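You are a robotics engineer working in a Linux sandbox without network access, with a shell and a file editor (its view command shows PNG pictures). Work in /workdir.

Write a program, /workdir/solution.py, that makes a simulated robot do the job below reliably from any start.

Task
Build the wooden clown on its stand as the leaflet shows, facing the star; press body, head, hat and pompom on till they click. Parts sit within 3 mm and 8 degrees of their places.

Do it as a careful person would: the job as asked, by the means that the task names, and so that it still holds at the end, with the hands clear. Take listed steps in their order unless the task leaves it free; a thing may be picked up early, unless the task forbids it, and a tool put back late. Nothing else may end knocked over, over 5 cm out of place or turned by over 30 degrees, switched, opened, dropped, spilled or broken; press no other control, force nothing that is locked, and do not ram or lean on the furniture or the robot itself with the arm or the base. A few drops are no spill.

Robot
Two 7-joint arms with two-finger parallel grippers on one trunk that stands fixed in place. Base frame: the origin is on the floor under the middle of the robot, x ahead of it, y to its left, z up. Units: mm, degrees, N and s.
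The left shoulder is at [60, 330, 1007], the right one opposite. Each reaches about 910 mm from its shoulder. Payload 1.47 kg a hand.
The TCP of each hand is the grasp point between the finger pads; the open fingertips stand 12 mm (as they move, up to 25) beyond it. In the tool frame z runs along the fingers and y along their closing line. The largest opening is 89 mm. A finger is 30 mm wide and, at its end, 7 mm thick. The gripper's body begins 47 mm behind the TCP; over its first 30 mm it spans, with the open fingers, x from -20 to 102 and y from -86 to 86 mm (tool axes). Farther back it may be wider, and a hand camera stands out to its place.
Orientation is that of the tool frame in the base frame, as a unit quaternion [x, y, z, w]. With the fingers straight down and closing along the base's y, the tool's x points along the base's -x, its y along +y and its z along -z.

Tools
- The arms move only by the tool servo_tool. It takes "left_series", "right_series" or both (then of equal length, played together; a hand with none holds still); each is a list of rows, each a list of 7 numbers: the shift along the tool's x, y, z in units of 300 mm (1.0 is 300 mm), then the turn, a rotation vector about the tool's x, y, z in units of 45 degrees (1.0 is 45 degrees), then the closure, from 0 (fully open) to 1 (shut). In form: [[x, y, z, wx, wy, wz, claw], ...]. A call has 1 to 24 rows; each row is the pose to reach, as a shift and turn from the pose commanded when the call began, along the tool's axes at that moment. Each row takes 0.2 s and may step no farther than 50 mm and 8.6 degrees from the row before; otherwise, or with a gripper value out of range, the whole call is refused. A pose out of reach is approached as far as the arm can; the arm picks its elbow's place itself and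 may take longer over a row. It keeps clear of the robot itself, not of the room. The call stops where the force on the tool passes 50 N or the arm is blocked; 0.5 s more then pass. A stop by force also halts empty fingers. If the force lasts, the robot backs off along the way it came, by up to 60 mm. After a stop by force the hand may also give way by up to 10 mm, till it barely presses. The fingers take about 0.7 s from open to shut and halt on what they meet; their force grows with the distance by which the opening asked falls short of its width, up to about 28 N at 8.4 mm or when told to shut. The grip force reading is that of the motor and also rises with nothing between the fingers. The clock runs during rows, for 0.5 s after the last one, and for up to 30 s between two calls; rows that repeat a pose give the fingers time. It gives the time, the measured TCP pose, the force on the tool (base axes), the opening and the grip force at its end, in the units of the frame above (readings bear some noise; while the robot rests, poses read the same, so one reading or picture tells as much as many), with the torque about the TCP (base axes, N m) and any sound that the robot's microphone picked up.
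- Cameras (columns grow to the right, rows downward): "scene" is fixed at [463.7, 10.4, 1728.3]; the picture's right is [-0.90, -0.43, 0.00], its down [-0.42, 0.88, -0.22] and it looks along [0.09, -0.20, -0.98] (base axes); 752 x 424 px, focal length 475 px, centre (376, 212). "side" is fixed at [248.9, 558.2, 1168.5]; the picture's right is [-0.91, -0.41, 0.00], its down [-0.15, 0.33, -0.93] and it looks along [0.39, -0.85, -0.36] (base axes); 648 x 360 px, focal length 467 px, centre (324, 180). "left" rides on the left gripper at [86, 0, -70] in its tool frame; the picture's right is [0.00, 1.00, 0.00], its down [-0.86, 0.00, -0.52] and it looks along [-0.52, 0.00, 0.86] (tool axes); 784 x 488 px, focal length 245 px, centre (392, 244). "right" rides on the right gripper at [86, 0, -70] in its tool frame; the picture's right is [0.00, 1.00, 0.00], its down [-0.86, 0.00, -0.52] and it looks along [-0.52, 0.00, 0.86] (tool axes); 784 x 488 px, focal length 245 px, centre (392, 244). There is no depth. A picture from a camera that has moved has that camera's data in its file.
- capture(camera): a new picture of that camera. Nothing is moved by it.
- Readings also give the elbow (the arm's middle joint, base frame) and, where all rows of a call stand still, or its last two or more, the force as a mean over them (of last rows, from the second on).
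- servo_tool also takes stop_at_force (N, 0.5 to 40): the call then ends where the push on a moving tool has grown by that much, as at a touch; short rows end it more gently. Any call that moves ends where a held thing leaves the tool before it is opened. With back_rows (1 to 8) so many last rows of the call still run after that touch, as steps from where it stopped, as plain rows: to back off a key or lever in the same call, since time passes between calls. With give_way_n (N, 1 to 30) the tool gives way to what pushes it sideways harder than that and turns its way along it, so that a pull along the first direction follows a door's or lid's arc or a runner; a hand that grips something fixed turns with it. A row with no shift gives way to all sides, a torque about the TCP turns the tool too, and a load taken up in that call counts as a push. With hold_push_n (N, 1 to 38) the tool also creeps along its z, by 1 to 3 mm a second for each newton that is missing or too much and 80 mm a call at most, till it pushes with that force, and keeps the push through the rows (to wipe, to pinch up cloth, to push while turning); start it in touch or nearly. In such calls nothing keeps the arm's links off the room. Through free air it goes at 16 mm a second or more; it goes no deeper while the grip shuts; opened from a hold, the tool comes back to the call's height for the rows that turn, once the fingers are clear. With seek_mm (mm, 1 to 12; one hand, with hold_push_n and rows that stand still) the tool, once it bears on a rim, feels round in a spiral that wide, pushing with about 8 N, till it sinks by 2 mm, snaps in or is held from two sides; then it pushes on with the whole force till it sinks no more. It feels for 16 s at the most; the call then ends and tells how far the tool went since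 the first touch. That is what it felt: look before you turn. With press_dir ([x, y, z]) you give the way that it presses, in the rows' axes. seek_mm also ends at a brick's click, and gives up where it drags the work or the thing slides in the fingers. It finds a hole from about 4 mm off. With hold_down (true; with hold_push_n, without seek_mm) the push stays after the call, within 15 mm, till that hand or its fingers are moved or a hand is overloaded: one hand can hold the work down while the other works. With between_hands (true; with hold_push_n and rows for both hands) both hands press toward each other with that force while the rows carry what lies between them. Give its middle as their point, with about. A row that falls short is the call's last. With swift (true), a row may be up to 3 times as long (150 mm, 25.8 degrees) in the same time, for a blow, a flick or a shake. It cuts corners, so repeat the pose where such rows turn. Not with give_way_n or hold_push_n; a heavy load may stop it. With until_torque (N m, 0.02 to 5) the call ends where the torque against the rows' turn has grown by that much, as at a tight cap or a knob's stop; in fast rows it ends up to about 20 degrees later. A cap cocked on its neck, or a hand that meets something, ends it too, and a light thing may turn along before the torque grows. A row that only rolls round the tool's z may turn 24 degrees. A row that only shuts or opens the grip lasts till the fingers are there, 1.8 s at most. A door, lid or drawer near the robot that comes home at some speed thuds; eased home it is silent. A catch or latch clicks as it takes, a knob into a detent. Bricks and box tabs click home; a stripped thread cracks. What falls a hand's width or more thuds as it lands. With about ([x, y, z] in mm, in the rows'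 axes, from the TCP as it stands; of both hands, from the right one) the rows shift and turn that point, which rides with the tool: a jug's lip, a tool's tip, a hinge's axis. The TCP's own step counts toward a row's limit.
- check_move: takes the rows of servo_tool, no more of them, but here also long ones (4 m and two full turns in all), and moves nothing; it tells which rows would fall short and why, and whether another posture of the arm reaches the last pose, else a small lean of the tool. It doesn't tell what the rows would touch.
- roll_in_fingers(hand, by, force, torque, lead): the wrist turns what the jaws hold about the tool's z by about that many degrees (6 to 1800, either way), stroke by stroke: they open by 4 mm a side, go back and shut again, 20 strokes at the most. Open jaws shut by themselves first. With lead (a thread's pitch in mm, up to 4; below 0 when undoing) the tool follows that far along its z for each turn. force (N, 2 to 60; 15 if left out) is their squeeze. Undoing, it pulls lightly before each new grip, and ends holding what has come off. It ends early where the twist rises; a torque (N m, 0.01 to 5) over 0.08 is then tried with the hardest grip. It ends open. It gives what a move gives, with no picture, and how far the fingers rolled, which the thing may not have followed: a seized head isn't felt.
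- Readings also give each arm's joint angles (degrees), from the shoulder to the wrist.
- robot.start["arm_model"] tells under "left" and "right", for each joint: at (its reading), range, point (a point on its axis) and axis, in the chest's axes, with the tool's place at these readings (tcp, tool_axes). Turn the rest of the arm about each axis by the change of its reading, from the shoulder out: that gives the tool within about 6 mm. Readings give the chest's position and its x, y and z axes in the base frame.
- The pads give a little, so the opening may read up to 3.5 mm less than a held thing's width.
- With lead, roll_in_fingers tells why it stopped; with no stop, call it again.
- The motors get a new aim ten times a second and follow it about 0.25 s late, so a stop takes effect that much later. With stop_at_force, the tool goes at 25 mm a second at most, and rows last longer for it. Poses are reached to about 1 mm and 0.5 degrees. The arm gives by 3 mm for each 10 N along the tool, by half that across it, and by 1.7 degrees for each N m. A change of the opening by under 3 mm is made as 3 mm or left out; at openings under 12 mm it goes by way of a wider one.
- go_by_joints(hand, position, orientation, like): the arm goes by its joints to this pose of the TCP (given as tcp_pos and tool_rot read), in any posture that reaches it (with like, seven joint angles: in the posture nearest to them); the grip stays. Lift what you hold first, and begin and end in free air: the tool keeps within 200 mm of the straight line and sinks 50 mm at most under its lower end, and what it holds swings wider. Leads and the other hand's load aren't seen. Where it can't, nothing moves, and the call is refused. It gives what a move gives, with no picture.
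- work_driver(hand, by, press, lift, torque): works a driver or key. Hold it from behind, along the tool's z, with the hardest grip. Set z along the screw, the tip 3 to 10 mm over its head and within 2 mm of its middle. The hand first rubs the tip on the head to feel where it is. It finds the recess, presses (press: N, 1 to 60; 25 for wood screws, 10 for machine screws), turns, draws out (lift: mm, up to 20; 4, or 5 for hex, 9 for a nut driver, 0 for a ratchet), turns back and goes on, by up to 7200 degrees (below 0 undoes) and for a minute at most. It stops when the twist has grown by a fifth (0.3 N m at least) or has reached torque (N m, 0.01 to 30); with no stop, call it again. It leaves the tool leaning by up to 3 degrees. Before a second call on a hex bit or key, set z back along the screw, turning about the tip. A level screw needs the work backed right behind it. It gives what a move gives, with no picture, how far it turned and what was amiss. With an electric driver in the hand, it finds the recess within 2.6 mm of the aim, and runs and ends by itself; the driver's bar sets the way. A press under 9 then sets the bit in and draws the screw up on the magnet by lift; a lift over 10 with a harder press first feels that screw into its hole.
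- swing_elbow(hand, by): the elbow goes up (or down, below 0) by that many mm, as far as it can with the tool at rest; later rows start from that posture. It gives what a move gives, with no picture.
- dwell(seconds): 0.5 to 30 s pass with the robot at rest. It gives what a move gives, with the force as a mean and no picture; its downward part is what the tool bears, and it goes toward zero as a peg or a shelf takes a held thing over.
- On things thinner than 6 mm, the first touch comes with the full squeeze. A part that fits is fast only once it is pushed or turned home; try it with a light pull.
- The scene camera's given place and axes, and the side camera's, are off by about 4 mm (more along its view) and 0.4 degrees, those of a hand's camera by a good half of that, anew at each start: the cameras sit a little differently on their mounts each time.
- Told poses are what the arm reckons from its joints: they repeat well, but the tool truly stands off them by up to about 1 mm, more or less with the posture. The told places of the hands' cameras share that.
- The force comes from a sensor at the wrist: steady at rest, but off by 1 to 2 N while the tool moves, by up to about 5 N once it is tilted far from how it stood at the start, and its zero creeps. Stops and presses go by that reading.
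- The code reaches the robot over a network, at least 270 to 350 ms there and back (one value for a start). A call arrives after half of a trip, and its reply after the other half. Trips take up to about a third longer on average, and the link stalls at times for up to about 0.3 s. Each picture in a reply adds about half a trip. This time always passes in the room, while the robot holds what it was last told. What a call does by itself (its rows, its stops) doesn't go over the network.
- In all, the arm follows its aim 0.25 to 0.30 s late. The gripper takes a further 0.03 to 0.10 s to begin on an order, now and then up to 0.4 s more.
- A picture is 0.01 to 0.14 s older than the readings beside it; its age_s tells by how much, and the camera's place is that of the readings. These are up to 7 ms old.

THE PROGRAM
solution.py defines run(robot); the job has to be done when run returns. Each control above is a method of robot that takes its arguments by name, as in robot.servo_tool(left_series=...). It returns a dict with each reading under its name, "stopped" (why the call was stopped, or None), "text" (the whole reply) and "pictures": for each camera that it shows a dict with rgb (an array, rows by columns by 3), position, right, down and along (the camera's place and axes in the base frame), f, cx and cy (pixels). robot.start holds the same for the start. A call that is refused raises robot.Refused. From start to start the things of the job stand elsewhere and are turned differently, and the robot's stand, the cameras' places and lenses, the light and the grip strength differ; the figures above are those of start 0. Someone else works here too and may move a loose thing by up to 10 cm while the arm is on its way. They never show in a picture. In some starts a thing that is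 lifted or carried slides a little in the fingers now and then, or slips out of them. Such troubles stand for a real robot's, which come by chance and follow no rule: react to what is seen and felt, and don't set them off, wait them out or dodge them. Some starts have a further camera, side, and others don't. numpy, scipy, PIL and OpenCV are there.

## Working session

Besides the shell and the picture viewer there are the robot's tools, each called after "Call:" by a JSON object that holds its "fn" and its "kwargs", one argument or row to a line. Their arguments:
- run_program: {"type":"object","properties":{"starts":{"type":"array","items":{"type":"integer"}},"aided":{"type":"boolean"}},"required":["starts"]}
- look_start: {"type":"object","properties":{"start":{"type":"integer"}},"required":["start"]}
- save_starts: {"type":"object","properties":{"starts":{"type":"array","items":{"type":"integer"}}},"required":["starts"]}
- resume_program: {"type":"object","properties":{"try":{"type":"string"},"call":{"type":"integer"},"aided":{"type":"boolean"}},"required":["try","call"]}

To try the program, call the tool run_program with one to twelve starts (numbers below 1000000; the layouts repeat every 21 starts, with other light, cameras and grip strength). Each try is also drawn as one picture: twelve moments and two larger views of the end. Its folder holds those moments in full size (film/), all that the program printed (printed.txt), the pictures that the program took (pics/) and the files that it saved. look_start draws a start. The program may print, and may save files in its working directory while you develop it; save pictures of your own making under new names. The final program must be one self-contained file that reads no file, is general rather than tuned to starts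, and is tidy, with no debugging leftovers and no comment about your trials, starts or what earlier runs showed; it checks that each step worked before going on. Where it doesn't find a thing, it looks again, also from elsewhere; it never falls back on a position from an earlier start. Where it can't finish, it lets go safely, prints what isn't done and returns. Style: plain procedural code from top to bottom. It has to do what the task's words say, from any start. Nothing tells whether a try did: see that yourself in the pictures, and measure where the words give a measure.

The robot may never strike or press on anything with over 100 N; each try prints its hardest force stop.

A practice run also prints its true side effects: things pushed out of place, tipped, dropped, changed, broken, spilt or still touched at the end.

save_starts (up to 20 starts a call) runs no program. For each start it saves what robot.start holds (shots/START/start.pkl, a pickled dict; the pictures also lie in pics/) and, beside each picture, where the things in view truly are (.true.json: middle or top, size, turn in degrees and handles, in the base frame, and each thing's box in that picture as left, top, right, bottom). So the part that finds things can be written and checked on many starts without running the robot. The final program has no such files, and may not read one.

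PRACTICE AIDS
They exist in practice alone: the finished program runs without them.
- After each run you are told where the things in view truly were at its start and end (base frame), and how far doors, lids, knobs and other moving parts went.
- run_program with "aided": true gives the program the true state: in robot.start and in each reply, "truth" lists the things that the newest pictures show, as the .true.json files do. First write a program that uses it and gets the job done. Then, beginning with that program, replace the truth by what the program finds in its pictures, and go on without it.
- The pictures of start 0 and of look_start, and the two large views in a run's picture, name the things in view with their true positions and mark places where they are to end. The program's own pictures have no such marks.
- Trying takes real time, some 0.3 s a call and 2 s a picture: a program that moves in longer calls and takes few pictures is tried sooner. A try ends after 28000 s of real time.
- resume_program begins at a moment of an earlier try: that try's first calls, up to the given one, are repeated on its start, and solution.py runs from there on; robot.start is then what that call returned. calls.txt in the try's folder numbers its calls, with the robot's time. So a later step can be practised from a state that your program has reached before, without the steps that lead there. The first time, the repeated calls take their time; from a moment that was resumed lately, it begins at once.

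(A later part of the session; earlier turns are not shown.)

```bash
cd /workdir && cat src/e_survey.py src/c_vision.py
```

```text
# ---------------------------------------------------------------- survey

SURVEY_VIEWS = {       # TCP, azimuth, tilt and roll: varied enough to calibrate the cameras
    'right': [((560, -340, 905), 0, 25, 0), ((620, -300, 905), 0, 8, -75), ((710, -330, 905), -5, 40, 0),
              ((620, -190, 905), 5, 68, 0), ((700, -120, 905), 18, 35, 0), ((580, -170, 905), 0, 8, 75)],
    'left': [((560, 190, 905), -5, 25, 0), ((620, 150, 905), -10, 8, -75), ((710, 160, 905), -10, 40, 0),
             ((610, 40, 905), -15, 68, 0), ((700, -10, 905), -25, 35, 0), ((570, 20, 905), -20, 8, 75)]}
PARKING = {'right': frame((400, -330, 1090), aim(5, 20)), 'left': frame((420, 380, 1080), aim(0, 20))}


def park(hand):
    """Takes an empty hand out of the way, after the other one if that hems it in; a load stays over the table."""
    arm, other = ARMS[hand], ARMS[OTHER[hand]]
    if arm['load'] is None and np.abs(arm['joints'] - arm['parked']).max() > 15:
        try:
            travel(hand, arm['parked'])
        except NoWay:
            aside = inverse(OTHER[hand], frame((560, other['pivots'][0][1], 950), other['pose'][:3, :3]), other['joints'])
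            travel(OTHER[hand], other['parked'] if other['load'] is None else aside[0][0])
            travel(hand, arm['parked'])


def measure_room(pictures):
    """Finds the table's front edge, the wall at its right and the foot of the leaflets."""
    xs, ys = np.arange(400, 920, 2.0), np.arange(-800, 300, 2.0)
    spots = np.stack(np.broadcast_arrays(xs[:, None], ys, ROOM['top']), -1)
    votes, views = 0, 1e-9
    for picture in pictures:
        index, seen = index_at(picture, spots)
        weight = seen / project(picture, spots)[1] ** 2
        votes, views = votes + weight * MODELS['colours'][index, TABLE], views + weight
    table = cv2.morphologyEx((votes / views > 0.5).astype(np.uint8), cv2.MORPH_OPEN, np.ones((7, 7)))
    count, labels, sizes, _ = cv2.connectedComponentsWithStats(table)
    table = labels == 1 + sizes[1:, cv2.CC_STAT_AREA].argmax() if count > 1 else table
    wide = np.flatnonzero(table.sum(0) > 50)
    if len(wide) < 120:
        return
    ends = ndimage.grey_closing(xs[::-1][table[::-1].argmax(0)][wide], 41)
    ends = np.maximum(ndimage.grey_erosion(ends, 15), np.median(ends) - 45)
    ROOM.update(wall=ys[wide[0]] - 2, front=np.median(xs[table[:, wide].argmax(0)]) - 8, leaflet=(ys[wide], ends))


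def measure_clutter(pictures):
    """Fills with points the space over the table that no picture shows to be empty or taken by a known thing."""
    cells = np.moveaxis(np.mgrid[ROOM['front'] + 15:850:4, ROOM['wall'] + 15:400:4, 4:120:4], 0, -1) + ROOM['top'] * UP
    empty, views = 0, 0
    for picture in pictures:
        known = ~uncovered(picture, bodies_in(picture, THINGS)[2:])
        plain = (MODELS['colours'][picture['index'], TABLE] > 0.5) | (cv2.dilate(np.uint8(known), np.ones((4, 4))) > 0)
        free, seen = index_at(dict(picture, index=plain), cells)
        eye = picture['pose'][:3, 3]
        behind = eye + (cells - eye) * ((eye[2] - ROOM['top']) / np.maximum(eye[2] - cells[..., 2:], 1))
        seen &= free | ((behind[..., 0] > ROOM['front'] + 12) & (room_gap(behind + 10 * UP) > 7))
        empty, views = empty + (free & seen), views + seen
    full = empty < 0.15 * views + 0.5 * (views < 6)
    full[..., 0] = ndimage.binary_opening(full[..., 0] & (views[..., 0] > 1), np.ones((2, 2)))
    for level in range(1, full.shape[2]):
        below = full[..., level - 1]
        full[..., level] &= below | ndimage.binary_dilation(below) & (views[..., level] > 2)
    ROOM['clutter'] = cells[full & ~ndimage.binary_erosion(full, border_value=1)]


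def blind_costs(eyes, target, things):
    """For each place of an eye, a cost for how much of some things near a spot, and of their marks, is hidden."""
    costs = np.zeros(len(eyes))
    near = [thing for thing in known_things() if length(centre_of(thing) - target) < 150]
    hands = [(hand_pieces(ARMS[hand]['opening']), ARMS[hand]['pose']) for hand in HANDS if ARMS[hand]['load']]
    for thing in things:
        model = MODELS[thing['kind']]
        bodies = hands + [(MODELS[other['kind']]['core'], other['pose']) for other in near if other is not thing]
        points = apply(thing['pose'], model['points'])
        for point in points[np.argsort(length(points - target))[:240:40]]:
            hidden = first_hits(point, unit(eyes - point), bodies)[0] < length(eyes - point)
            costs += hidden * (1 if thing is things[0] else 1 / len(things))
        if 'marks' in model and thing is things[0]:
            shown, bodies = 0, bodies + [(model['core'], thing['pose'])]
            for point, facing in zip(apply(thing['pose'], model['marks'][:10]), model['facings'] @ thing['pose'][:3, :3].T):
                ways = unit(eyes - point)
                shown += np.maximum(0, ways @ facing) * (first_hits(point, ways, bodies)[0] > length(eyes - point))
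            costs += 4 * np.maximum(0, 1 - shown / 2)
    return costs


def best_looks(hand, looks, target, ideal, things, apart, coming):
    """The best ten of some looks at a spot for which the arm is free, and its postures.

    A look is the azimuth and slope of the line of sight, the camera's roll, its range, and where it shows the spot.
    """
    azimuths, slopes, rolls, ranges, right, down = looks.T
    sights = unit(np.c_[right, down, np.ones(len(looks))])
    axes = aim(azimuths, slopes, rolls)
    ways, eyes = axes[:, :, 2], target - axes[:, :, 2] * ranges[:, None]
    poses = frame(eyes, axes @ swing_between(sights, UP)) @ invert(CAMERA_MOUNT)
    heights = room_gap(apply(poses, hand_points(FULL_OPENING)[::25])).min(1)
    joints, reached = inverse(hand, poses)
    costs = (angle_between(ways, ideal) / 25 + ranges / 40 + np.maximum(0, 55 - heights) / 30 + 2 * strain(joints)
             + np.abs(joints - ARMS[hand]['joints']).max(1) / 120 + blind_costs(eyes, target, things))
    for picture in apart:
        costs += np.maximum(0, 65 - angle_between(ways, target - picture['pose'][:3, 3])) / 12
    order, obstacles, free = np.argsort(costs), all_obstacles(), []
    order = order[(reached & (heights > 18) & (poses[:, 0, 3] > 340))[order]]
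    while len(order) and len(free) < 10:
        batch, order = order[:30], order[30:]
        for posture in [None, *coming]:
            batch = batch[free_gaps(hand, joints[batch], obstacles, posture) > 18] if len(batch) else batch
        free += list(batch)
    DEV['vantages'] = [(costs[i], ranges[i], slopes[i], azimuths[i]) for i in free[:3]] + DEV['vantages'] if len(looks) < 1000 else [(costs[i], ranges[i], slopes[i], azimuths[i]) for i in free]  # DEV
    return looks[free[:10]], joints[free[:10]]


def vantages(hand, target, ideal, *wishes, count=1200):
    """Free postures from which a hand's camera looks at a spot about along an ideal direction, the best first."""
    spread = RNG.choice([1, 3], count)
    ways = unit(ideal) + RNG.normal(0, 0.22, (count, 3)) * spread[:, None]
    low, high = (-360, 0, -360, 105, -0.35, -0.45), (360, 110, 360, 300, 0.35, 0.05)
    looks = np.c_[heading(ways), angle_between(ways, -UP), RNG.uniform(-180, 180, count),
                  RNG.uniform(105, 150 + 50 * spread), RNG.uniform(low[4:], high[4:], (count, 2))]
    looks, rough = best_looks(hand, looks, target, ideal, *wishes)
    if not len(looks):
        return []
    nearby = np.resize(looks, (400, 6)) + RNG.normal((0, 0, 0, -25, 0, 0), (8, 8, 15, 30, 0.12, 0.12), (400, 6))
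    return [*best_looks(hand, np.r_[looks, np.clip(nearby, low, high)], target, ideal, *wishes)[1][:3], *rough]


def watch(hand, target, ideal, things, apart, coming=()):
    """Takes a picture that shows a spot and some things well, and not as other pictures do.

    The place stays free when the other arm takes some coming postures.
    """
    postures = vantages(hand, target, ideal, things, apart, coming)
    for i, posture in enumerate(postures):
        try:
            travel(hand, posture, 40 + 5 * i)
        except NoWay:
            continue
        log('watch', hand, 'no. %d cost %.1f range %.0f slope %.0f azimuth %.0f' % (i, *DEV['vantages'][i]))  # DEV
        return snapshot(hand)
    raise NoWay('the %s hand finds no place to look from' % hand)


def sweep(jitter=0.0):
    """Pictures of the whole table from high up."""
    pictures = []
    for hand in HANDS:
        park(OTHER[hand])
        for position, azimuth, tilt, roll in SURVEY_VIEWS[hand]:
            for rise in (0, 50, 100):
                spot = np.maximum(position + RNG.uniform(-jitter, jitter, 3), (0, ROOM['wall'] + 175, 0))
                pose = frame(spot + rise * UP, aim(azimuth, tilt, roll))
                joints, reached = inverse(hand, pose)
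                if reached[0] and free_gaps(hand, joints, all_obstacles())[0] > 10:
                    travel(hand, joints[0])
                    pictures.append(snapshot(hand))
                    break
        park(hand)
    return pictures


def take_stock(pictures):
    """Looks for everything; what is not found for certain counts as lost."""
    for thorough in (False, True):
        for kind in SEARCH_ORDER:
            if sum(thing['kind'] == kind for thing in THINGS) < SEARCH_ORDER.count(kind):
                thing = look_for(pictures, kind, THINGS, seeds=12 if thorough else 4)
                if thing and thing['score'] > SURE[kind] - 0.2 * thorough:
                    THINGS.append(thing)


def survey(start):
    """Looks the table over with both hands: calibrates their cameras, measures the room and finds the things."""
    ROOM.update(top=740.0, front=490.0, wall=-480.0, leaflet=([0], [845.0]),
                clutter=np.mgrid[490:850:25, -600:400:25, 860:861].reshape(3, -1).T)
    scene = picture_from(start['pictures']['scene'])
    develop(scene, table_colour([scene]))
    measure_room([scene])
    for hand in HANDS:
        ARMS[hand]['parked'] = inverse(hand, PARKING[hand])[0][0]
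    park(HANDS[1])
    pictures = sweep()
    study(pictures)


def study(pictures):
    for hand in HANDS:
        ARMS[hand]['table'] = table_colour([picture for picture in pictures if picture['hand'] == hand])
    for picture in pictures:
        develop(picture, ARMS[picture['hand']]['table'])
    fit(pictures, [], [], reaches=(16, 10, 6, 3, 2), calibrate=True)
    measure_room(pictures)
    take_stock(pictures)
    marks = [thing for thing in THINGS if thing['kind'] in ('stand', 'bead', 'hat', 'shoe', 'body')]
    fit(pictures, marks, [leeway_at_rest(thing) for thing in marks], [thing for thing in THINGS if all(
        thing is not mark for mark in marks)], (3, 2, 2), calibrate=True)
    measure_clutter(pictures)
    for kind in SEARCH_ORDER:
        if sum(thing['kind'] == kind for thing in THINGS) < SEARCH_ORDER.count(kind):
            THINGS.append(dict(kind=kind, pose=None, lost=True, score=0))
    log('room', ROOM['front'], ROOM['wall'], ROOM['leaflet'][1].min(), 'clutter', len(ROOM['clutter']), 'found', len(known_things()), ' '.join('%s %.2f' % (t['kind'], t['score']) for t in THINGS))  # DEV
# ---------------------------------------------------------------- pictures and colours

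CAMERA_MOUNT = frame((85.6, 0, -70.4), turn('YZ', -31, 90))
MOUNT_DOUBT = np.repeat([2.5, 0.2], 3)
PLACE_DOUBT = 0.3      # how far a hand may be off its told place, from one posture to the next
ARM_DOUBT = 0.8        # and how far the whole arm may be
FINGER_EDGES = np.array([[(-12, 44.45, 11), (12, 44.45, 11)], [(-14.2, 44.5, -20), (-14.2, 44.5, 8)],
                         [(14.7, 47.5, 11.3), (14.7, 50.5, 11.3)], [(16, 51.1, 9), (16, 51.45, -1)]])
OWN_BODY_ROW = 412     # below this row a hand camera sees its own gripper
COLOUR_LINES = {       # ends of a line in (log red/green, log blue/green) relative to the table, and its width
    TABLE: ((0.0, 0.0), (0.015, -0.015), 0.035), WHITE: ((0.10, -0.05), (0.14, -0.09), 0.04),
    DARK: ((0.08, -0.02), (0.13, -0.07), 0.05), RED: ((0.65, -0.05), (2.4, 0.0), 0.18),
    BLUE: ((-0.22, 0.24), (-1.3, 0.6), 0.11), YELLOW: ((0.2, -0.8), (0.3, -1.9), 0.12),
    WOOD: ((0.25, -0.28), (0.42, -0.62), 0.07), GREEN: ((-0.5, -0.13), (-1.6, -0.25), 0.11)}


def build_colour_table():
    """For every balanced colour, in 64 steps a channel, how likely each colour class is."""
    levels = np.log((np.arange(64) * 4 + 2 + 6.0) / 134)
    red, green, blue = (axis.ravel() for axis in np.meshgrid(levels, levels, levels, indexing='ij'))
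    chroma, light = np.stack([red - green, blue - green], 1), (red + green + blue) / 3
    grain = 0.022 * np.exp(-light)
    likely = np.zeros((len(light), len(COLOUR_LINES)))
    for colour, (start, end, width) in COLOUR_LINES.items():
        line = np.subtract(end, start)
        along = np.clip((chroma - start) @ line / (line @ line), 0, 1)
        off = length(chroma - start - along[:, None] * line) / np.hypot(width, grain)
        likely[:, colour] = (1 + off ** 2 / 6) ** -4
    likely[:, TABLE] /= (1 + np.exp(-(light + 1.1) / 0.1)) * (1 + np.exp((light - 0.3) / 0.04))
    likely[:, WHITE] /= 1 + np.exp(-(light + 0.5) / 0.1)
    likely[:, DARK] /= 1 + np.exp((light + 0.25) / 0.06)
    MODELS['colours'] = (likely / (likely.sum(1, keepdims=True) + 0.003)).astype(np.float32)


def colour_index(rgb):
    steps = np.clip(rgb * 0.25, 0, 63).astype(np.int32)
    return (steps[..., 0] << 12) + (steps[..., 1] << 6) + steps[..., 2]


def project(picture, points):
    """Pixels and depths of points (... x 3) in the base frame."""
    local = (points - picture['pose'][:3, 3]) @ picture['pose'][:3, :3]
    depth = np.maximum(local[..., 2], 1.0)
    return local[..., :2] / depth[..., None] * picture['f'] + picture['centre'], depth


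def rays(picture, pixels):
    """The directions of pixels, scaled to unit depth."""
    flat = (pixels - picture['centre']) / picture['f']
    return np.concatenate([flat, np.ones(flat.shape[:-1] + (1,))], -1) @ picture['pose'][:3, :3].T


def within(picture, pixels, border=1):
    size = np.array([picture['raw'].shape[1], OWN_BODY_ROW if picture['hand'] else picture['raw'].shape[0]])
    return ((pixels >= border) & (pixels < size - border)).all(-1)


def index_at(picture, points):
    """The colours that a picture shows at these points, and whether it shows the points at all."""
    pixels, _ = project(picture, points)
    seen = within(picture, pixels)
    column, row = np.where(seen, pixels[..., 0], 0).astype(int), np.where(seen, pixels[..., 1], 0).astype(int)
    return picture['index'][row, column], seen & picture['clear'][row, column]


def table_colour(pictures):
    """The median colour of what lies low in front of the robot, which is mostly table."""
    x, y = np.meshgrid(np.arange(520, 820, 4.0), np.arange(-450, 200, 4.0))
    spots = np.stack([x.ravel(), y.ravel(), np.full(x.size, ROOM['top'])], 1)
    samples = []
    for picture in pictures:
        pixels = project(picture, spots)[0]
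        pixels = pixels[within(picture, pixels)].astype(int)
        samples.append(cv2.blur(picture['raw'], (3, 3))[pixels[:, 1], pixels[:, 0]] + 1.0)
    samples = np.concatenate(samples)
    return np.median(samples / samples[:, 1:2], 0) * np.median(samples[:, 1])


def develop(picture, table):
    """Balances a picture on the table's colour, and marks the pixels that the hands leave clear."""
    picture['rgb'] = picture['raw'] * (128 / table).astype(np.float32)
    picture['index'] = colour_index(cv2.GaussianBlur(picture['rgb'], (0, 0), 0.7))
    picture['clear'] = uncovered(picture, picture['hands'])


def uncovered(picture, bodies):
    """The pixels in which none of some bodies shows; bodies are (pieces, pose) pairs."""
    covered = np.zeros(picture['raw'].shape[:2], np.uint8)
    for pieces, pose in bodies:
        for piece in pieces:
            pixels, depth = project(picture, apply(pose, piece['corners']))
            if (depth > 5).all():
                cv2.fillConvexPoly(covered, cv2.convexHull(pixels.astype(np.int32)), 1)
    return cv2.dilate(covered, np.ones((3, 3))) == 0


# ---------------------------------------------------------------- fitting models to outlines

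def first_hits(origin, directions, bodies):
    """For each ray the depth of the first piece met, and that piece."""
    depth, met = np.full(len(directions), np.inf), np.full(len(directions), None, object)
    axis = unit(unit(directions).mean(0))
    cone = np.arccos(np.clip((unit(directions) @ axis).min(), -1, 1))
    for pieces, pose in bodies:
        start, way = (origin - pose[:3, 3]) @ pose[:3, :3], directions @ pose[:3, :3]
        offsets = np.array([piece['middle'] for piece in pieces]) - start
        ranges = length(offsets)
        spans = np.arcsin(np.minimum(1, np.array([piece['radius'] for piece in pieces]) / ranges))
        spans[spans > 1.57] = np.pi
        for i in np.flatnonzero(np.radians(angle_between(offsets, axis @ pose[:3, :3])) < cone + spans):
            near = np.flatnonzero(unit(way) @ offsets[i] >= np.cos(spans[i]) * ranges[i])
            planes = pieces[i]['planes']
            slope = way[near] @ planes[:, :3].T + 1e-12
            cross = -(planes[:, :3] @ start + planes[:, 3]) / slope
            enter = np.where(slope < 0, cross, -np.inf).max(1)
            hit = (enter < np.where(slope > 0, cross, np.inf).min(1)) & (enter > 5) & (enter < depth[near])
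            depth[near[hit]], met[near[hit]] = enter[hit], pieces[i]
    return depth, met


def outline(picture, pieces, pose, others, spacing=2.0):
    """The visible stretches of a model's outline at which the colour changes."""
    rows = []
    for piece in pieces:
        pixels, depth = project(picture, apply(pose, piece['corners']))
        if depth.min() < 20 or not piece['weight']:
            continue
        ring = cv2.convexHull(pixels.astype(np.float32), returnPoints=False)[:, 0]
        following = np.roll(ring, -1)
        sides = pixels[following] - pixels[ring]
        run = np.r_[0, np.cumsum(length(sides))]
        count = int(np.clip(run[-1] / spacing, 10, 90))
        marks = (np.arange(count) + 0.5) / count * run[-1]
        side = np.searchsorted(run, marks) - 1
        share = (marks - run[side]) / length(sides)[side]
        a, b = ring[side], following[side]
        share = share * depth[a] / (share * depth[a] + (1 - share) * depth[b])
        points = piece['corners'][a] + share[:, None] * (piece['corners'][b] - piece['corners'][a])
        rows.append((points, unit(sides[side])[:, ::-1] * [1, -1], np.full(count, piece, object),
                     np.c_[a, b, share],  # DEV
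                     ))
    if not rows:
        return None
    points, normals, owner = (np.concatenate([row[i] for row in rows]) for i in range(3))
    pixels, depth = project(picture, apply(pose, points))
    probes = np.concatenate([pixels - 0.5 * normals, pixels + 1.2 * normals])
    reach, met = first_hits(picture['pose'][:3, 3], rays(picture, probes), [(pieces, pose)] + others)
    count = len(points)
    good = within(picture, pixels, 4)
    for i in np.flatnonzero(good):
        beyond = met[count + i]
        hidden = reach[count + i] < depth[i] - 4
        alike = beyond is not None and set(beyond['colours']) & set(owner[i]['colours'])
        good[i] = met[i] is owner[i] and not hidden and not alike
    if good.sum() < 3:
        return None
    colours = np.zeros((good.sum(), len(COLOUR_LINES)), np.float32)
    for i, piece in enumerate(owner[good]):
        colours[i, list(piece['colours'])] = 1
    rough = np.array([piece['rough'] for piece in owner[good]])
    return dict(points=points[good], normals=normals[good], pixels=pixels[good], colours=colours, pose=pose,
                fuzzy=rough > 0.5, coarse=np.hypot(1, rough * picture['f'] / depth[good]),
                owner=owner[good], between=np.concatenate([row[3] for row in rows])[good],  # DEV
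                weights=np.array([piece['weight'] for piece in owner[good]]))


def find_edges(picture, line, reach):
    """For each point of an outline: how many coarse pixels out the picture's edge lies, and how well it fits."""
    steps = np.arange(-reach - 3, reach + 3.1, 0.5)
    outward = line['normals'] * line['coarse'][:, None]
    profile = 0
    for side in (-0.8, 0, 0.8):
        spots = (line['pixels'] + side * outward[:, ::-1] * [1, -1] - 0.5)[:, None] + outward[:, None] * steps[:, None]
        profile = profile + cv2.remap(picture['rgb'], spots.astype(np.float32), None, cv2.INTER_LINEAR,
                                      borderMode=cv2.BORDER_REPLICATE) / 3
    own = (MODELS['colours'][colour_index(profile)] * line['colours'][:, None]).sum(2)
    middle = np.arange(6, len(steps) - 6)
    drop = sum(own[:, middle - k] - own[:, middle + k] for k in (2, 3, 4, 5)) / 4
    drop[(line['colours'].sum(1) != 1) & ~line['fuzzy']] = 0.7
    profile[line['fuzzy']] = 25 * own[line['fuzzy'], :, None]
    slope = length(profile[:, 4:] + profile[:, 3:-1] - profile[:, 1:-3] - profile[:, :-4]) / 3
    before, peak, after = (slope[:, middle - 2 + k] for k in (-1, 0, 1))
    fitness = (peak >= before) * (peak > after) * peak / (peak + 12) * (0.1 + np.clip(drop, 0, 0.9))
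    best = (fitness * np.exp(-0.5 * (steps[middle] / reach) ** 2)).argmax(1)
    pick = np.arange(len(best)), best
    fraction = 0.5 * (before[pick] - after[pick]) / np.minimum(before[pick] - 2 * peak[pick] + after[pick], -1e-6)
    return steps[middle][best] + 0.5 * np.clip(fraction, -1, 1), fitness[pick]


def bodies_in(picture, things):
    return picture['hands'] + [(MODELS[thing['kind']]['pieces'], thing['pose']) for thing in things]


def finger_outline(picture):
    """The straight edges that a camera sees of its own open fingers."""
    shares = np.linspace(0, 1, 10)[:, None]
    points = np.concatenate([start + shares * (end - start) for start, end in FINGER_EDGES])
    ways = np.repeat(unit(FINGER_EDGES[:, 1] - FINGER_EDGES[:, 0]), len(shares), 0)
    points, ways = np.r_[points, points * [1, -1, 1]], np.r_[ways, ways * [-1, 1, -1]]
    tool = picture['told'] @ invert(CAMERA_MOUNT)
    pixels = project(picture, apply(tool, points))[0]
    normals = unit(project(picture, apply(tool, points + ways))[0] - pixels)[:, ::-1] * [1, -1]
    return dict(points=points, normals=normals, pixels=pixels, weights=np.full(len(points), 0.5),
                colours=np.eye(len(COLOUR_LINES))[[DARK] * len(points)], pose=tool,
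                fuzzy=np.zeros(len(points), bool), coarse=np.ones(len(points)))


def edge_slopes(picture, line):
    """An outline's points in the base frame, and how far each moves outward in the picture per mm."""
    points = apply(line['pose'], line['points'])
    flat = (line['pixels'] - picture['centre']) / picture['f']
    local = np.c_[line['normals'], -(line['normals'] * flat).sum(1)]
    scale = picture['f'] / project(picture, points)[1] / line['coarse']
    return points, local @ picture['pose'][:3, :3].T * scale[:, None]


def fit(pictures, things, leeways, around=(), reaches=(6, 4, 3, 2, 2), anchor=None, calibrate=False):
    """Moves the things' poses until their outlines lie on the edges in the pictures.

    A leeway is (axes, shifts, turns): how far a thing may well be from where it is thought to be,
    along and about those axes.  Each picture may have been taken a little off its told place; the
    poses come out as the anchor hand reckons them.  When calibrating, the cameras' mounts are
    fitted too.  Each thing gets 'shown', how many points of its outline are in view, and
    'support', the share of them that was found.
    """
    first = [thing['pose'].copy() for thing in things]
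    slip_at, mount_at = 6 * len(things), 6 * len(things) + 3 * len(pictures)
    size = mount_at + 12
    prior = np.zeros((size, size))
    for t, (axes, shifts, turns) in enumerate(leeways):
        prior[6 * t:, 6 * t:][:3, :3] = axes / np.square(shifts) @ axes.T
        prior[6 * t:, 6 * t:][3:6, 3:6] = axes / np.square(turns) @ axes.T
    shared = np.array([[a['hand'] == b['hand'] != anchor for a in pictures] for b in pictures]) * ARM_DOUBT ** 2
    shared = shared + np.eye(len(pictures)) * PLACE_DOUBT ** 2
    prior[slip_at:mount_at, slip_at:mount_at] = np.kron(np.linalg.inv(shared), np.eye(3))
    prior[mount_at:, mount_at:] = np.diag(np.tile(MOUNT_DOUBT, 2) ** -2)
    slips = np.zeros((len(pictures), 3))
    for reach in reaches:
        blocks = []
        for p, picture in enumerate(pictures):
            picture['pose'] = picture['told'] @ ARMS[picture['hand']]['mount']
            for t, thing in list(enumerate(things)) + [(-1, None)] * calibrate:
                view = picture if thing is None else dict(picture, pose=shifted(picture['pose'], slips[p]))
                if thing is None:
                    line = finger_outline(view)
                else:
                    others = bodies_in(view, [other for other in [*things, *around] if other is not thing])
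                    line = outline(view, MODELS[thing['kind']]['pieces'], thing['pose'], others)
                if line is None:
                    continue
                points, push = edge_slopes(view, line)
                slopes = np.zeros((len(points), size))
                if thing is not None:
                    slopes[:, 6 * t:][:, :6] = np.c_[push, np.radians(np.cross(points - centre_of(thing), push))]
                    slopes[:, slip_at + 3 * p:][:, :3] = -push
                if calibrate:
                    axes, lever = view['pose'][:3, :3], points - view['pose'][:3, 3]
                    slopes[:, mount_at + 6 * HANDS.index(view['hand']):][:, :6] = -np.c_[
                        push @ axes, np.radians(np.cross(lever, push) @ axes)]
                blocks.append((slopes, *find_edges(view, line, reach), line['weights'], np.full(len(points), t)))
                if 'record' in DEV: DEV['record'].append((reach, view, thing, line, push, blocks[-1]))  # DEV
        if not blocks:
            for thing in things:
                thing.update(support=0.0, shown=0)
            return
        slopes, offset, fitness, weights, owner = (np.concatenate(column) for column in zip(*blocks))
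        drift = [np.r_[centre_of(thing) - centre_of(dict(thing, pose=start)),
                       to_vector(thing['pose'][:3, :3] @ start[:3, :3].T)] for thing, start in zip(things, first)]
        mounts = [np.r_[ARMS[hand]['mount'][:3, 3], to_vector(ARMS[hand]['mount'][:3, :3])] for hand in HANDS]
        drift = np.concatenate(drift + [slips.ravel()] + mounts)
        step = np.zeros(size)
        for _ in range(4):
            trust = weights * fitness / (1 + ((offset - slopes @ step) / (0.3 * reach)) ** 2)
            weighted = slopes.T * trust
            step = np.linalg.solve(weighted @ slopes + prior, weighted @ offset - prior @ drift)
        if 'record' in DEV: DEV['system'] = (weighted @ slopes + prior, prior @ drift, trust)  # DEV
        slips += step[slip_at:mount_at].reshape(-1, 3)
        for hand, change in zip(HANDS, step[mount_at:].reshape(2, 6) * calibrate):
            ARMS[hand]['mount'] = ARMS[hand]['mount'] @ frame(change[:3], from_vector(change[3:]))
        found = np.minimum(fitness / 0.3, 1) * (np.abs(offset - slopes @ step) < 1.3)
        spread = np.linalg.inv(weighted @ slopes + prior)  # DEV
        DEV['slips'], DEV['mount_spread'], DEV['rms'] = slips, np.sqrt(np.diag(spread))[mount_at:], np.sqrt((trust * (offset - slopes @ step) ** 2).sum() / trust.sum())  # DEV
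        for t, thing in enumerate(things):
            thing['pose'] = nudged(thing['kind'], thing['pose'], step[6 * t:6 * t + 6])
            thing['shown'] = (owner == t).sum()
            thing['support'] = found[owner == t].sum() / (thing['shown'] + 5)
            thing['spread'] = np.sqrt(np.diag(spread)[6 * t:6 * t + 6])  # DEV
    for picture in pictures:
        picture['pose'] = picture['told'] @ ARMS[picture['hand']]['mount']


def centre_of(thing):
    return apply(thing['pose'], MODELS[thing['kind']]['middle'][None])[..., 0, :]


def nudged(kind, poses, steps):
    """Poses shifted by steps[..., :3] and turned about the part's middle by steps[..., 3:]."""
    middle = MODELS[kind]['middle']
    rotation = from_vector(steps[..., 3:]) @ poses[..., :3, :3]
    return frame(poses[..., :3, :3] @ middle + poses[..., :3, 3] + steps[..., :3] - rotation @ middle, rotation)
```

```bash
cd /workdir && cat src/f_plan.py
```

```text
# ---------------------------------------------------------------- planning grips

TIP_SPOTS = ((0, 5.2), (0, 3.8), (11.2, 3.5), (-11.2, 3.5))    # on the pad: off its middle, and back from its tip
DEEP_SPOTS = ((0, 12), (0, 6), (8, 7), (-8, 7))
PINCHES = dict(     # where the pads meet a part, its width there, their closing line, an axis it may turn about, a cost
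    shoe=[((0, 0, 6.5), 20.8, 0, None, 0), ((0, -9.4, 5.2), 23.0, 0, None, 0), ((0, -18.8, 5.2), 23.0, 0, None, 0.5),
          ((0, -10, 5.2), 40.9, 1, None, 2.5)],
    frill=[((0, 0, 6.5), 25.8, 0, None, 0)],
    bead=[((0, 0, 12), 25.6, 0, None, 0)],
    body=[((0, 0, 18), 58.4, 0, None, 0), ((0, 0, 18), 37.6, 1, None, 0)],
    arm=[((3, 0, 8), 15.0, 1, 0, 1.5), ((18, 0, 8), 14.2, 1, 0, 0), ((28, 0, 8), 13.6, 1, 0, 0),
         ((19.1, 0, 8), 53.8, 0, None, 1.5)],
    ruff=[((0, 0, 6.5), 53.0, 0, None, 0)],
    head=[((0, 0, 20), 46.4, 0, 2, 0)],
    hair=[((0, 0, 6.5), 44.0, 0, None, 0)],
    hat=[((0, 0, 6.5), 29.0, 0, None, 0)],
    pompom=[((0, 0, 6.5), 17.0, 0, None, 0)],
    balloon=[((0, 0, 101), 26.7, 0, None, 0), ((0, 0, 64), 4.9, 0, None, 0), ((0, 0, 45), 4.9, 0, None, 0)])
PLAY = 8.0             # by so much the fingers open wider than a part, at least
BACK_OFF = 45.0        # from so far back along the fingers a hand comes in
HOVER = 14.0           # so high over its peg a part is lined up
LIFT = 35.0            # so high a part is raised before it is carried off
REGRIP_COST = 7.0


def grips_for(part):
    """Ways to hold a part: the tool's poses in the part's frame, the widths held, and a cost for slight holds."""
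    kind, up = part['kind'], part['pose'][2, :3]
    spots = np.array(DEEP_SPOTS if kind in ('bead', 'body', 'head', 'balloon') else TIP_SPOTS, float)
    pitches = np.arange(0, 360, 15.0)
    found = []
    for middle, width, closing, axis, toll in PINCHES[kind]:
        lines = np.eye(3)[[closing]]
        if axis is not None:
            level = unit(np.cross(np.eye(3)[axis], up + 1e-3))
            lines = from_vector(np.arange(0, 180, 15.0)[:, None] * np.eye(3)[axis]) @ level
        down = np.eye(3)[2 if axis is None else axis] * -1
        axes = np.stack([np.cross(lines, down), lines, np.tile(down, (len(lines), 1))], -1)
        axes = (axes[:, None, None] @ turn('YZ', pitches[:, None], np.array([0, 180]))).reshape(-1, 3, 3)
        held = frame(np.c_[-spots[:, 0], 0 * spots[:, 0], spots[:, 1] - fingertip(width)])
        tools = (frame(middle, axes[:, None]) @ held).reshape(-1, 4, 4)
        slight = np.tile(4 / np.minimum(15 - np.abs(spots[:, 0]), spots[:, 1]), len(axes))
        if kind == 'arm':
            pin = apply(invert(tools), MODELS[kind]['marks'])
            slight += 2 * ((np.abs(pin[..., 0]) < 17) & (pin[..., 2] < fingertip(width) + 2)).mean(1)
        fits = hand_gap(tools, width + 4, MODELS[kind]['points'][::2], 2) > 0.8
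        found.append((tools[fits], np.full(fits.sum(), width), slight[fits] + toll))
    return [np.concatenate(column) for column in zip(*found)]


def odd_grips(part, count=1000):
    """Like grips_for, for a part that is hard to get at: any way from above in which the pads squeeze it squarely."""
    model = MODELS[part['kind']]
    points = model['points'][thin_out(model['points'], 2 + model['radius'] / 20)]
    tilts, lying = RNG.uniform(0, 75, count), apply(part['pose'], points)
    rolls = RNG.choice([0, 180], count) + RNG.uniform(-90, 90, count) * np.minimum(1, 12 / (tilts + 1))
    axes = aim(RNG.uniform(-90, 90, count), tilts, rolls)
    tips = lying[RNG.integers(len(points), size=(2, count))].mean(0)
    tips += (axes @ RNG.uniform((-14, 0, 0), (14, 0, 12), (count, 3))[..., None])[..., 0]
    tips[:, 2] = np.maximum(tips[:, 2], lying[:, 2].min() + 2 + np.abs(axes[:, 2, :2]) @ (15.5, 22))
    tips, axes = apply(invert(part['pose']), tips), part['pose'][:3, :3].T @ axes
    local = apply(invert(frame(tips, axes)), points)
    margins = np.minimum(15 - np.abs(local[..., 0]), -local[..., 2])
    across = np.where((margins > 0) & (local[..., 2] > -38), local[..., 1], np.nan)
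    across[:, 0] = np.where(np.isnan(across).all(1), 0, across[:, 0])
    sides = np.nanmin(across, 1), np.nanmax(across, 1)
    touching = [np.abs(across - side[:, None]) < 0.7 for side in sides]
    first, second = ((local * touch[..., None]).sum(1) / touch.sum(1)[:, None] for touch in touching)
    margins = np.minimum(*[np.where(touch, margins, 0).max(1) for touch in touching])
    widths = np.ceil((sides[1] - sides[0]) / 2) * 2
    skews = angle_between(second - first, (0, 1, 0))
    good = (margins > 3) & (skews < 22) & (widths > 3) & (widths < 70)
    tips, axes, widths = (tips + axes[:, :, 1] * (sides[0] + sides[1])[:, None] / 2)[good], axes[good], widths[good]
    tools = backed(frame(tips, axes), fingertip(widths)[:, None])
    fits = np.zeros(len(tools), bool)
    for width in np.unique(widths):
        fits[widths == width] = hand_gap(tools[widths == width], width + 4, points, 2) > 0.8
    slight = 2 + (4 / np.maximum(margins, 1) + skews / 10)[good] + length(tips - model['middle']) / 15
    return tools[fits], widths[fits], slight[fits]


def flip(kind):
    """Turns a two-sided ring over, in its own frame."""
    return frame(2 * MODELS[kind]['middle'][2] * UP, turn('X', 180))


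def alike_poses(kind, pose):
    """All the poses in which a part fills the same place."""
    if kind not in ROUND:
        return pose[None]
    up = pose[2, :3]
    spins = frame(rotation=turn('Z', np.arange(0, 360, 15.0) + (heading(up) + 90 if abs(up[2]) < 0.9 else 0)))
    return pose @ (np.r_[spins, spins @ flip(kind)] if kind in TWO_SIDED and up[2] < 0.7 else spins)


def rate(hand, tools, widths, obstacles, rise, alone=False):
    """What it costs a hand to hold something at each tool pose, to back off and to rise; and its postures."""
    costs, postures = np.full(len(tools), np.inf), np.zeros((len(tools), 7))
    wrists = backed(tools, 250)[:, :3, 3]
    near = np.flatnonzero((length(wrists - ARMS[hand]['pivots'][1]) < 740) & (room_gap(wrists) > 55))
    smear = np.concatenate([obstacles - drop * UP for drop in np.linspace(0, rise, int(rise / 5) + 2)])
    smear = np.concatenate([obstacles, smear[thin_out(smear, 3)]])
    smear = smear[smear[:, 2] > ROOM['top']]
    for width in np.unique(widths[near]):
        live = near[widths[near] == width]
        for opening in (width, width + PLAY):
            corners = np.concatenate([piece['corners'] for piece in hand_pieces(opening)])
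            live = live[room_gap(apply(tools[live], corners[:16])).min(1) > 1]
            live = live[room_gap(apply(tools[live], corners[16:])).min(1) > 3]
        if not len(live):
            continue
        joints, reached = inverse(hand, tools[live])
        live, joints = live[reached], joints[reached]
        gaps = np.full(len(live), 12.0)
        for opening in (width + PLAY, width):
            gaps = np.minimum(gaps, hand_gap(tools[live], opening, smear, 12))
            live, joints, gaps = live[gaps > 1], joints[gaps > 1], gaps[gaps > 1]
        if not len(live):
            continue
        fine = hand_gap(backed(tools[live], BACK_OFF / 2), width + PLAY, obstacles, 12) > 1
        effort, room = 0, 60
        for poses in (tools[live], backed(tools[live], BACK_OFF), shifted(tools[live], rise * UP)):
            moved, reached = inverse(hand, poses, joints, 9)
            fine &= reached & (np.abs(moved - joints).max(1) < 40)
            effort = np.maximum(effort, strain(moved))
            room = np.minimum(room, arm_gaps(hand, moved, obstacles, None if alone else ARMS[OTHER[hand]]['parked']))
        sight = angle_between(tools[live, :3, :3] @ (-1, 0, 1), -UP)
        cost = (4 * effort + 3 * np.maximum(0, 1 - gaps / 8) ** 2 + 3 * np.maximum(0, 1 - room / 40) ** 2
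                + 0.5 * (sight / 45) ** 2)
        costs[live], postures[live] = np.where(fine & (room > 8), cost, np.inf), joints
    return costs, postures


def rate_places(hand, places, grips, widths, obstacles, rise, load=None):
    """For rows of alike part poses and some grips: the least costs, with their part poses and postures.

    It costs more if the points of a load can't be brought in along the fingers.
    """
    tools = places[:, None] @ grips[None, :, None]
    shape, tools = tools.shape[:3], tools.reshape(-1, 4, 4)
    costs, postures = rate(hand, tools, np.broadcast_to(widths[:, None], shape).ravel(), obstacles, rise)
    live = np.isfinite(costs)
    if load is not None and live.any():
        swept = load - tools[live, None, None, :3, 2] * np.arange(10, 61, 10)[:, None, None]
        costs[live] += 6 * (KDTree(obstacles).query(swept, distance_upper_bound=6)[0].min((1, 2)) < 6)
    costs = costs.reshape(shape)
    row, grip, best = np.arange(len(places))[:, None], np.arange(len(grips)), costs.argmin(2)
    return costs.min(2), places[row, best], postures.reshape(shape + (7,))[row, grip, best]


def seats_of(kind):
    return [frame(seat[:3], turn('Z', seat[3])) for seat in STEPS[kind]['seats']]


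def holder_of(part):
    return next((hand for hand in HANDS if ARMS[hand]['load'] is part), None)


def obstacles_besides(part):
    return np.concatenate([points_of([thing for thing in standing_things() if thing is not part]), ROOM['clutter']])


def rate_seats(hand, part, seats, grips, widths):
    """Like rate_places, for the best of some seats.  A ring may be let go higher up its peg, at a cost."""
    kind, obstacles, entry = part['kind'], obstacles_besides(part), STEPS[part['kind']]['entry']
    costs, places, postures = np.full(len(grips), np.inf), np.zeros((len(grips), 4, 4)), np.zeros((len(grips), 7))
    stick = seats[0][:3, 3] + np.arange(entry + HOVER, 125, 6)[:, None] * UP if kind == 'balloon' else None
    highest = 22 if kind == 'shoe' else (entry - 7) * (kind in LOOSE)
    for drop in [drop for drop in (0, 6, 13, 22, 33) if drop <= highest]:
        toll = np.sqrt(drop / 4) * (1 if kind in ROUND else 2.5)
        open_ = np.flatnonzero(costs > toll + 1)
        rows = np.concatenate([alike_poses(kind, shifted(seat, drop * UP)) for seat in seats])[None]
        rated = rate_places(hand, rows, grips[open_], widths[open_], obstacles, entry - drop + HOVER, stick)
        cost, place, posture = (column[0] for column in rated)
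        better = cost + toll < costs[open_]
        chosen = open_[better]
        costs[chosen], places[chosen], postures[chosen] = cost[better] + toll, place[better], posture[better]
    return costs, places, postures


def free_spots(part, count):
    """Roomy spots on the table, within easy reach."""
    spots = np.mgrid[ROOM['front'] + 65:730:12, ROOM['wall'] + 110:170:12].reshape(2, -1).T
    taken = obstacles_besides(part)
    room = length(spots[:, None] - taken[thin_out(taken * [1, 1, 0], 6), :2]).min(1) - MODELS[part['kind']]['radius']
    worth = np.where(room > 8, np.minimum(room, 50) - length(spots - (600, -90)) / 12, -np.inf)
    found = []
    while len(found) < count and np.isfinite(worth.max()):
        found.append(np.r_[spots[worth.argmax()], 0])
        worth[length(spots - found[-1][:2]) < 90] = -np.inf
    return found


def resting_places(part):
    """Rows of alike poses in which a part may be set down, and what each costs."""
    kind = part['kind']
    rests, others = [np.eye(3)] * (kind not in ('arm', 'balloon')), MODELS[kind]['rests']
    while len(others) and len(rests) < 4:
        close = angle_between(others[:, None, 2], others[:, 2]) < 25
        common = close.sum(1).argmax()
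        if all(angle_between(others[common, 2], rest[2]) > 40 for rest in rests) and not (
                kind in ROUND and any(abs(others[common, 2, 2] - rest[2, 2]) < 0.3 for rest in rests)):
            rests.append(others[common])
        others = others[~close[common]]
    rows, costs = [], []
    for spot in free_spots(part, 3):
        for rest in rests:
            flat = abs(rest[2, 2]) > 0.95
            for yaw in [0] if flat and kind in ROUND else range(0, 360, 30):
                rows.append(alike_poses(kind, set_on_table(kind, turn('Z', yaw) @ rest, spot)))
                costs.append(0.0 if flat else 2.0)
    widest = max(map(len, rows), default=1)
    return np.array([np.resize(row, (widest, 4, 4)) for row in rows]).reshape(-1, widest, 4, 4), np.array(costs)


def rate_meetings(grips, widths):
    """For each pair of grips what it costs that both hands hold the part at once."""
    gaps = np.full((len(grips), len(grips)), -1.0)
    apart = angle_between(grips[:, None, :3, 2], grips[:, :3, 2])
    for width in np.unique(widths):
        for i in np.flatnonzero(widths == width):
            others = np.flatnonzero(apart[i] > 80)
            points = hand_points(width + PLAY)
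            points = apply(grips[i], points[(points[:, 2] > -12) | (np.arange(len(points)) % 4 == 0)])
            for other in np.unique(widths[others]):
                same = others[widths[others] == other]
                gaps[i, same] = hand_gap(grips[same], other + PLAY, points, 10)
    gaps = np.minimum(gaps, gaps.T)
    return np.where(gaps > 2.5, 4 * np.maximum(0, 1 - gaps / 9) ** 2 + ((apart - 150) / 60) ** 2, np.inf)


def first_holds(part, obstacles):
    """Grips, their widths, their costs as later grips, and for each hand their rating as the first grip."""
    grips, widths, slight = grips_for(part)
    hand = holder_of(part)
    if hand:
        grips, widths = np.r_[[invert(ARMS[hand]['grip'])], grips], np.r_[ARMS[hand]['width'], widths]
        costs = np.r_[0, np.full(len(slight), np.inf)]
        return grips, widths, np.r_[np.inf, slight], {hand: [costs], OTHER[hand]: [costs + np.inf]}
    plain, rounds = len(grips), 12 + 4 * min(part.get('setbacks', 0), 4)
    picks = rate_picks(part, alike_poses(part['kind'], part['pose']), grips, widths, slight, obstacles)
    if min(picks[hand][0].min() for hand in HANDS) > 6:
        odd = [np.concatenate(column) for column in zip(*[odd_grips(part) for _ in range(rounds)])]
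        more = rate_picks(part, part['pose'][None], *odd, obstacles)
        grips, widths, slight = map(np.concatenate, zip((grips, widths, slight), odd))
        picks = {hand: list(map(np.concatenate, zip(picks[hand], more[hand]))) for hand in HANDS}
    slight[plain:] = np.inf
    return grips, widths, slight, picks


def pick_cost(part, obstacles=None):
    picks = first_holds(part, obstacles_besides(part) if obstacles is None else obstacles)[3]
    return min(rating[0].min() for rating in picks.values())


def rate_picks(part, poses, grips, widths, slight, obstacles):
    """For each hand, how well some grips lift a part from where it lies.  After misses, chance has a say."""
    picks = {}
    for hand in HANDS:
        costs, places, postures = (column[0] for column in rate_places(hand, poses[None], grips, widths, obstacles, LIFT))
        picks[hand] = [costs + slight + part.get('misses', 0) * RNG.random(len(grips)), places, postures]
    return picks


def plan_moves(part, seats, shun_hold=False):
    """The cheapest way that takes a part to a seat, by way of other grips if need be, up to where it is let go.

    A move names an action ('pick', 'pass', 'set down' or 'mount'), the hand, the grip with its
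    width and, except for passing, the part's pose and the arm's posture.  If there is no way, the
    part is at most picked up.  A hold that is shunned is changed before the part is mounted.
    """
    grips, widths, slight, picks = first_holds(part, obstacles_besides(part))
    index = np.flatnonzero(np.isfinite(np.minimum(*[picks[hand][0] for hand in HANDS])))
    if not len(index):
        return []
    for regrip in (False, True):
        if regrip:
            spare = RNG.permutation(np.flatnonzero(np.isfinite(slight)))[:900]
            ranks = [picks[hand][0] for hand in HANDS] + [np.full(len(grips), np.inf) for hand in HANDS]
            for hand, rank in zip(HANDS, ranks[2:]):
                rank[spare] = rate_seats(hand, part, seats, grips[spare], widths[spare])[0] + slight[spare]
            best = [np.argsort(rank + 1.5 * RNG.random(len(rank)))[:min(50, np.isfinite(rank).sum())] for rank in ranks]
            index = np.unique(np.concatenate(best + [spare[:50]]))
        mounts = {hand: rate_seats(hand, part, seats, grips[index], widths[index]) for hand in HANDS}
        if shun_hold:
            mounts[holder_of(part)][0][0] = np.inf
        ways = {hand: mounts[hand][0][None] for hand in HANDS}
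        if regrip:
            places, tolls = resting_places(part)
            rests = {hand: rate_places(hand, places, grips[index], widths[index], obstacles_besides(part), LIFT)
                     for hand in HANDS}
            meetings = rate_meetings(grips[index], widths[index])
            for _ in range(3):
                onward = {hand: ways[hand].min(0) + slight[index] + REGRIP_COST for hand in HANDS}
                from_rest = tolls + np.minimum(*[(rests[hand][0] + onward[hand]).min(1) for hand in HANDS])
                ways = {hand: np.r_[mounts[hand][0][None], meetings.T + onward[OTHER[hand]][:, None],
                                    rests[hand][0] + from_rest[:, None]] for hand in HANDS}
        totals = np.array([picks[hand][0][index] + ways[hand].min(0) for hand in HANDS])
        if totals.min() < REGRIP_COST + 3 * (not holder_of(part)):
            break
    if not np.isfinite(totals.min()):
        hand = min(HANDS, key=lambda hand: picks[hand][0].min())
        return [] if holder_of(part) else [move_of('pick', hand, grips, widths, picks[hand], picks[hand][0].argmin())]
    hand, i = HANDS[totals.min(1).argmin()], totals.min(0).argmin()
    log('plan', part['kind'], hand, 'total %.1f' % totals.min(), 'first %.1f' % picks[hand][0][index[i]], 'grips', len(grips), len(index))  # DEV
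    moves = [] if holder_of(part) else [move_of('pick', hand, grips, widths, picks[hand], index[i])]
    while 0 < ways[hand][:, i].argmin() <= len(index):
        hand, i = OTHER[hand], ways[hand][:, i].argmin() - 1
        moves.append(dict(action='pass', hand=hand, grip=grips[index[i]], width=widths[index[i]]))
    row = ways[hand][:, i].argmin() - 1 - len(index)
    action, rated = ('mount', mounts[hand]) if row < 0 else ('set down', [column[row] for column in rests[hand]])
    return moves + [move_of(action, hand, grips[index], widths[index], rated, i)]


def move_of(action, hand, grips, widths, rated, i):
    return dict(action=action, hand=hand, grip=grips[i], width=widths[i], place=rated[1][i], posture=rated[2][i])


def plan_aside(part):
    """Moves that take a part out of the way in good time, if the growing clown would hem it in."""
    kind, kinds = part['kind'], list(STEPS)
    earlier = kinds[:kinds.index(kind)]
    clown = [dict(kind=each, pose=the('stand')['pose'] @ seat) for each in earlier + ['arm'] * (kind == 'arm')
             for seat in seats_of(each)]
    coming = points_of(clown + [thing for thing in known_things(part) if thing['kind'] not in earlier])
    coming = np.concatenate([coming, ROOM['clutter']])
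    limit = pick_cost(part, coming) - REGRIP_COST
    if limit < 0:
        return []
    obstacles, choices = obstacles_besides(part), []
    grips, widths, slight, picks = first_holds(part, obstacles)
    spots = [spot for spot in free_spots(part, 5) if length(spot[:2] - the('stand')['pose'][:2, 3]) > 120]
    axes = turn('Z', np.arange(0, 360, 20.0)) @ part['pose'][:3, :3]
    for hand in HANDS:
        index = np.argsort(picks[hand][0])[:min(40, (picks[hand][0] < limit).sum())]
        for spot in spots if len(index) else []:
            places = set_on_table(kind, axes, spot)[None]
            rated = [column[0] for column in rate_places(hand, places, grips[index], widths[index], obstacles, LIFT)]
            totals = picks[hand][0][index] + rated[0]
            choices.append((totals.min(), [move_of('pick', hand, grips, widths, picks[hand], index[totals.argmin()]),
                                           move_of('set down', hand, grips[index], widths[index], rated, totals.argmin())]))
    cost, moves = min(choices, key=lambda choice: choice[0], default=(np.inf, []))
    log('aside', kind, 'limit %.1f cost %.1f' % (limit, cost))  # DEV
    if np.isfinite(cost):
        return moves
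    return [move for move in plan_shove(part, coming) if move['frees'] or np.isinf(limit)] if limit > 3 else []


def shoving_tools(own, way, count=1500):
    """Poses of the shut fingers for moving a part (its points) some way: behind it, or on it if it is low.

    Also gives how far each is behind the part, and a cost for narrow or glancing pushes.
    """
    middle, bottom, across = own.mean(0), own[:, 2].min(), np.cross(UP, way)
    crest = own[(own[:, 2] - 0.1 * length((own - middle)[:, :2]) ** 2).argmax()]
    axes = aim(RNG.uniform(-110, 110, count), RNG.uniform(0, 65, count), RNG.choice(4, count) * 90 + RNG.normal(0, 5, count))
    on_top = RNG.random(count) < 0.5 * (crest[2] - bottom < 18)
    behind, aside = RNG.uniform((5, -12), (25, 12), (count, 2)).T * ~on_top
    rear = middle + np.c_[-behind - ((middle - own) @ way).max(), aside] @ [way, across]
    rear[:, 2] = bottom
    corners = np.concatenate([piece['corners'] for piece in hand_pieces(0)[:2]]) @ np.swapaxes(axes, 1, 2)
    lowest = corners[..., 2:] < corners[..., 2:].min(1, keepdims=True) + 1.5
    tools = frame(np.where(on_top[:, None], crest, rear) + 3 * UP - (corners * lowest).sum(1) / lowest.sum(1), axes)
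    costs = np.where(on_top, 3, 5 * (1 - np.abs(axes[:, :, 0] @ across)) + np.abs(aside) / 6)
    return tools, behind, np.where(on_top | (axes[:, :, 2] @ way > -0.5), costs + RNG.random(count), np.inf)


def plan_shove(part, coming):
    """The best shove, as a list of one move or none, that frees a hemmed-in part of some coming obstacles."""
    model, start, own = MODELS[part['kind']], part['pose'], points_of([part])
    obstacles, strokes, choices = obstacles_besides(part), np.arange(0, 76, 5.0), []
    near = obstacles[length(obstacles - centre_of(part)) < model['radius'] + 90]
    for way in turn('Z', np.arange(0, 360, 30.0) + heading(the('stand')['pose'][:3, 0]))[:, :, 0]:
        gaps = distance_to(model['core'], apply(invert(shifted(start, strokes[:, None] * way)), near)).min(1, initial=20)
        ends = own[::10] + strokes[:, None, None] * way
        free = (gaps > min(gaps[0], 2) - 2) & (edge_gap(ends).min(1) > min(25, edge_gap(own).min() - 1))
        stroke = strokes[np.minimum.accumulate(free & (ends[..., 0].min(1) > ROOM['front'] + 45))].max(initial=0)
        if stroke < 25:
            continue
        tools, behind, slight = shoving_tools(own, way)
        pushes, shut, moves = (stroke + np.maximum(0, behind - 8))[:, None] * way, np.zeros(len(tools)), []
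        for hand in HANDS:
            costs, postures = rate(hand, tools, shut, np.r_[obstacles, own], 0)
            costs += slight
            for share in (0.25, 0.5, 0.75, 1):
                live = np.isfinite(costs)
                costs[live] += rate(hand, shifted(tools, share * pushes)[live], shut[live], obstacles, 0)[0] / 4
            i = costs.argmin()
            moves.append(dict(action='shove', cost=costs[i], hand=hand, tool=tools[i], posture=postures[i],
                              stroke=pushes[i], on_top=behind[i] == 0))
        move = min(moves, key=lambda move: move['cost'])
        if np.isfinite(move['cost']):
            pushed = dict(part, pose=shifted(start, stroke * way))
            cost, apart = pick_cost(pushed, coming), length(centre_of(pushed) - centre_of(the('stand')))
            move.update(cost=move['cost'] + 2 * min(15, cost) - apart / 8, frees=np.isfinite(cost))
            choices.append(move)
            log('shove', heading(way).round(), stroke, move['hand'], 'on top' * int(move['on_top']), 'cost %.1f' % move['cost'])  # DEV
    return sorted(choices, key=lambda move: move['cost'])[:1]


def plan_touch(part, grips, widths, slight, goal):
    """The best of some grips for taking a placed part where it is, and moving it a little to a goal."""
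    lying, obstacles = alike_poses(part['kind'], part['pose'])[None], obstacles_besides(part)
    change, choices = goal @ invert(part['pose']), []
    for hand in HANDS:
        rated = [column[0] for column in rate_places(hand, lying, grips, widths, obstacles, 0)]
        costs = rated[0] + slight + part.get('misses', 0) * RNG.random(len(grips))
        live = np.flatnonzero(np.isfinite(costs))
        costs[live] += rate(hand, change @ rated[1][live] @ grips[live], widths[live], obstacles, 0)[0]
        choices.append((costs.min(), move_of('pick', hand, grips, widths, rated, costs.argmin())))
    cost, move = min(choices, key=lambda choice: choice[0])
    log('plan touch', part['kind'], move['hand'], 'cost %.1f' % cost, 'tilt %.0f' % angle_between((move['place'] @ move['grip'])[:3, 2], -UP))  # DEV
    if not np.isfinite(cost):
        raise Setback('no hand gets at the %s in its place' % part['kind'])
    return move


def pressing_grips(kind):
    """Grips of the peg on top of a part in which the lowest edges of the fingertips bear on the part."""
    height, width = CLICKING[kind]
    azimuths, tilts, rolls = np.array(np.meshgrid(np.arange(0, 1 if kind in ROUND else 360, 15.0),
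                                                  np.arange(10, 51, 10.0), (0.0, 180.0))).reshape(3, -1)
    corners = np.c_[np.where(rolls == 0, -14, 14), 0 * rolls, 0 * rolls + fingertip(width)]
    grips = frame((height + 1.2) * UP, aim(azimuths, tilts, rolls)) @ frame(-corners)
    return grips, np.full(len(grips), width), tilts / 15
```

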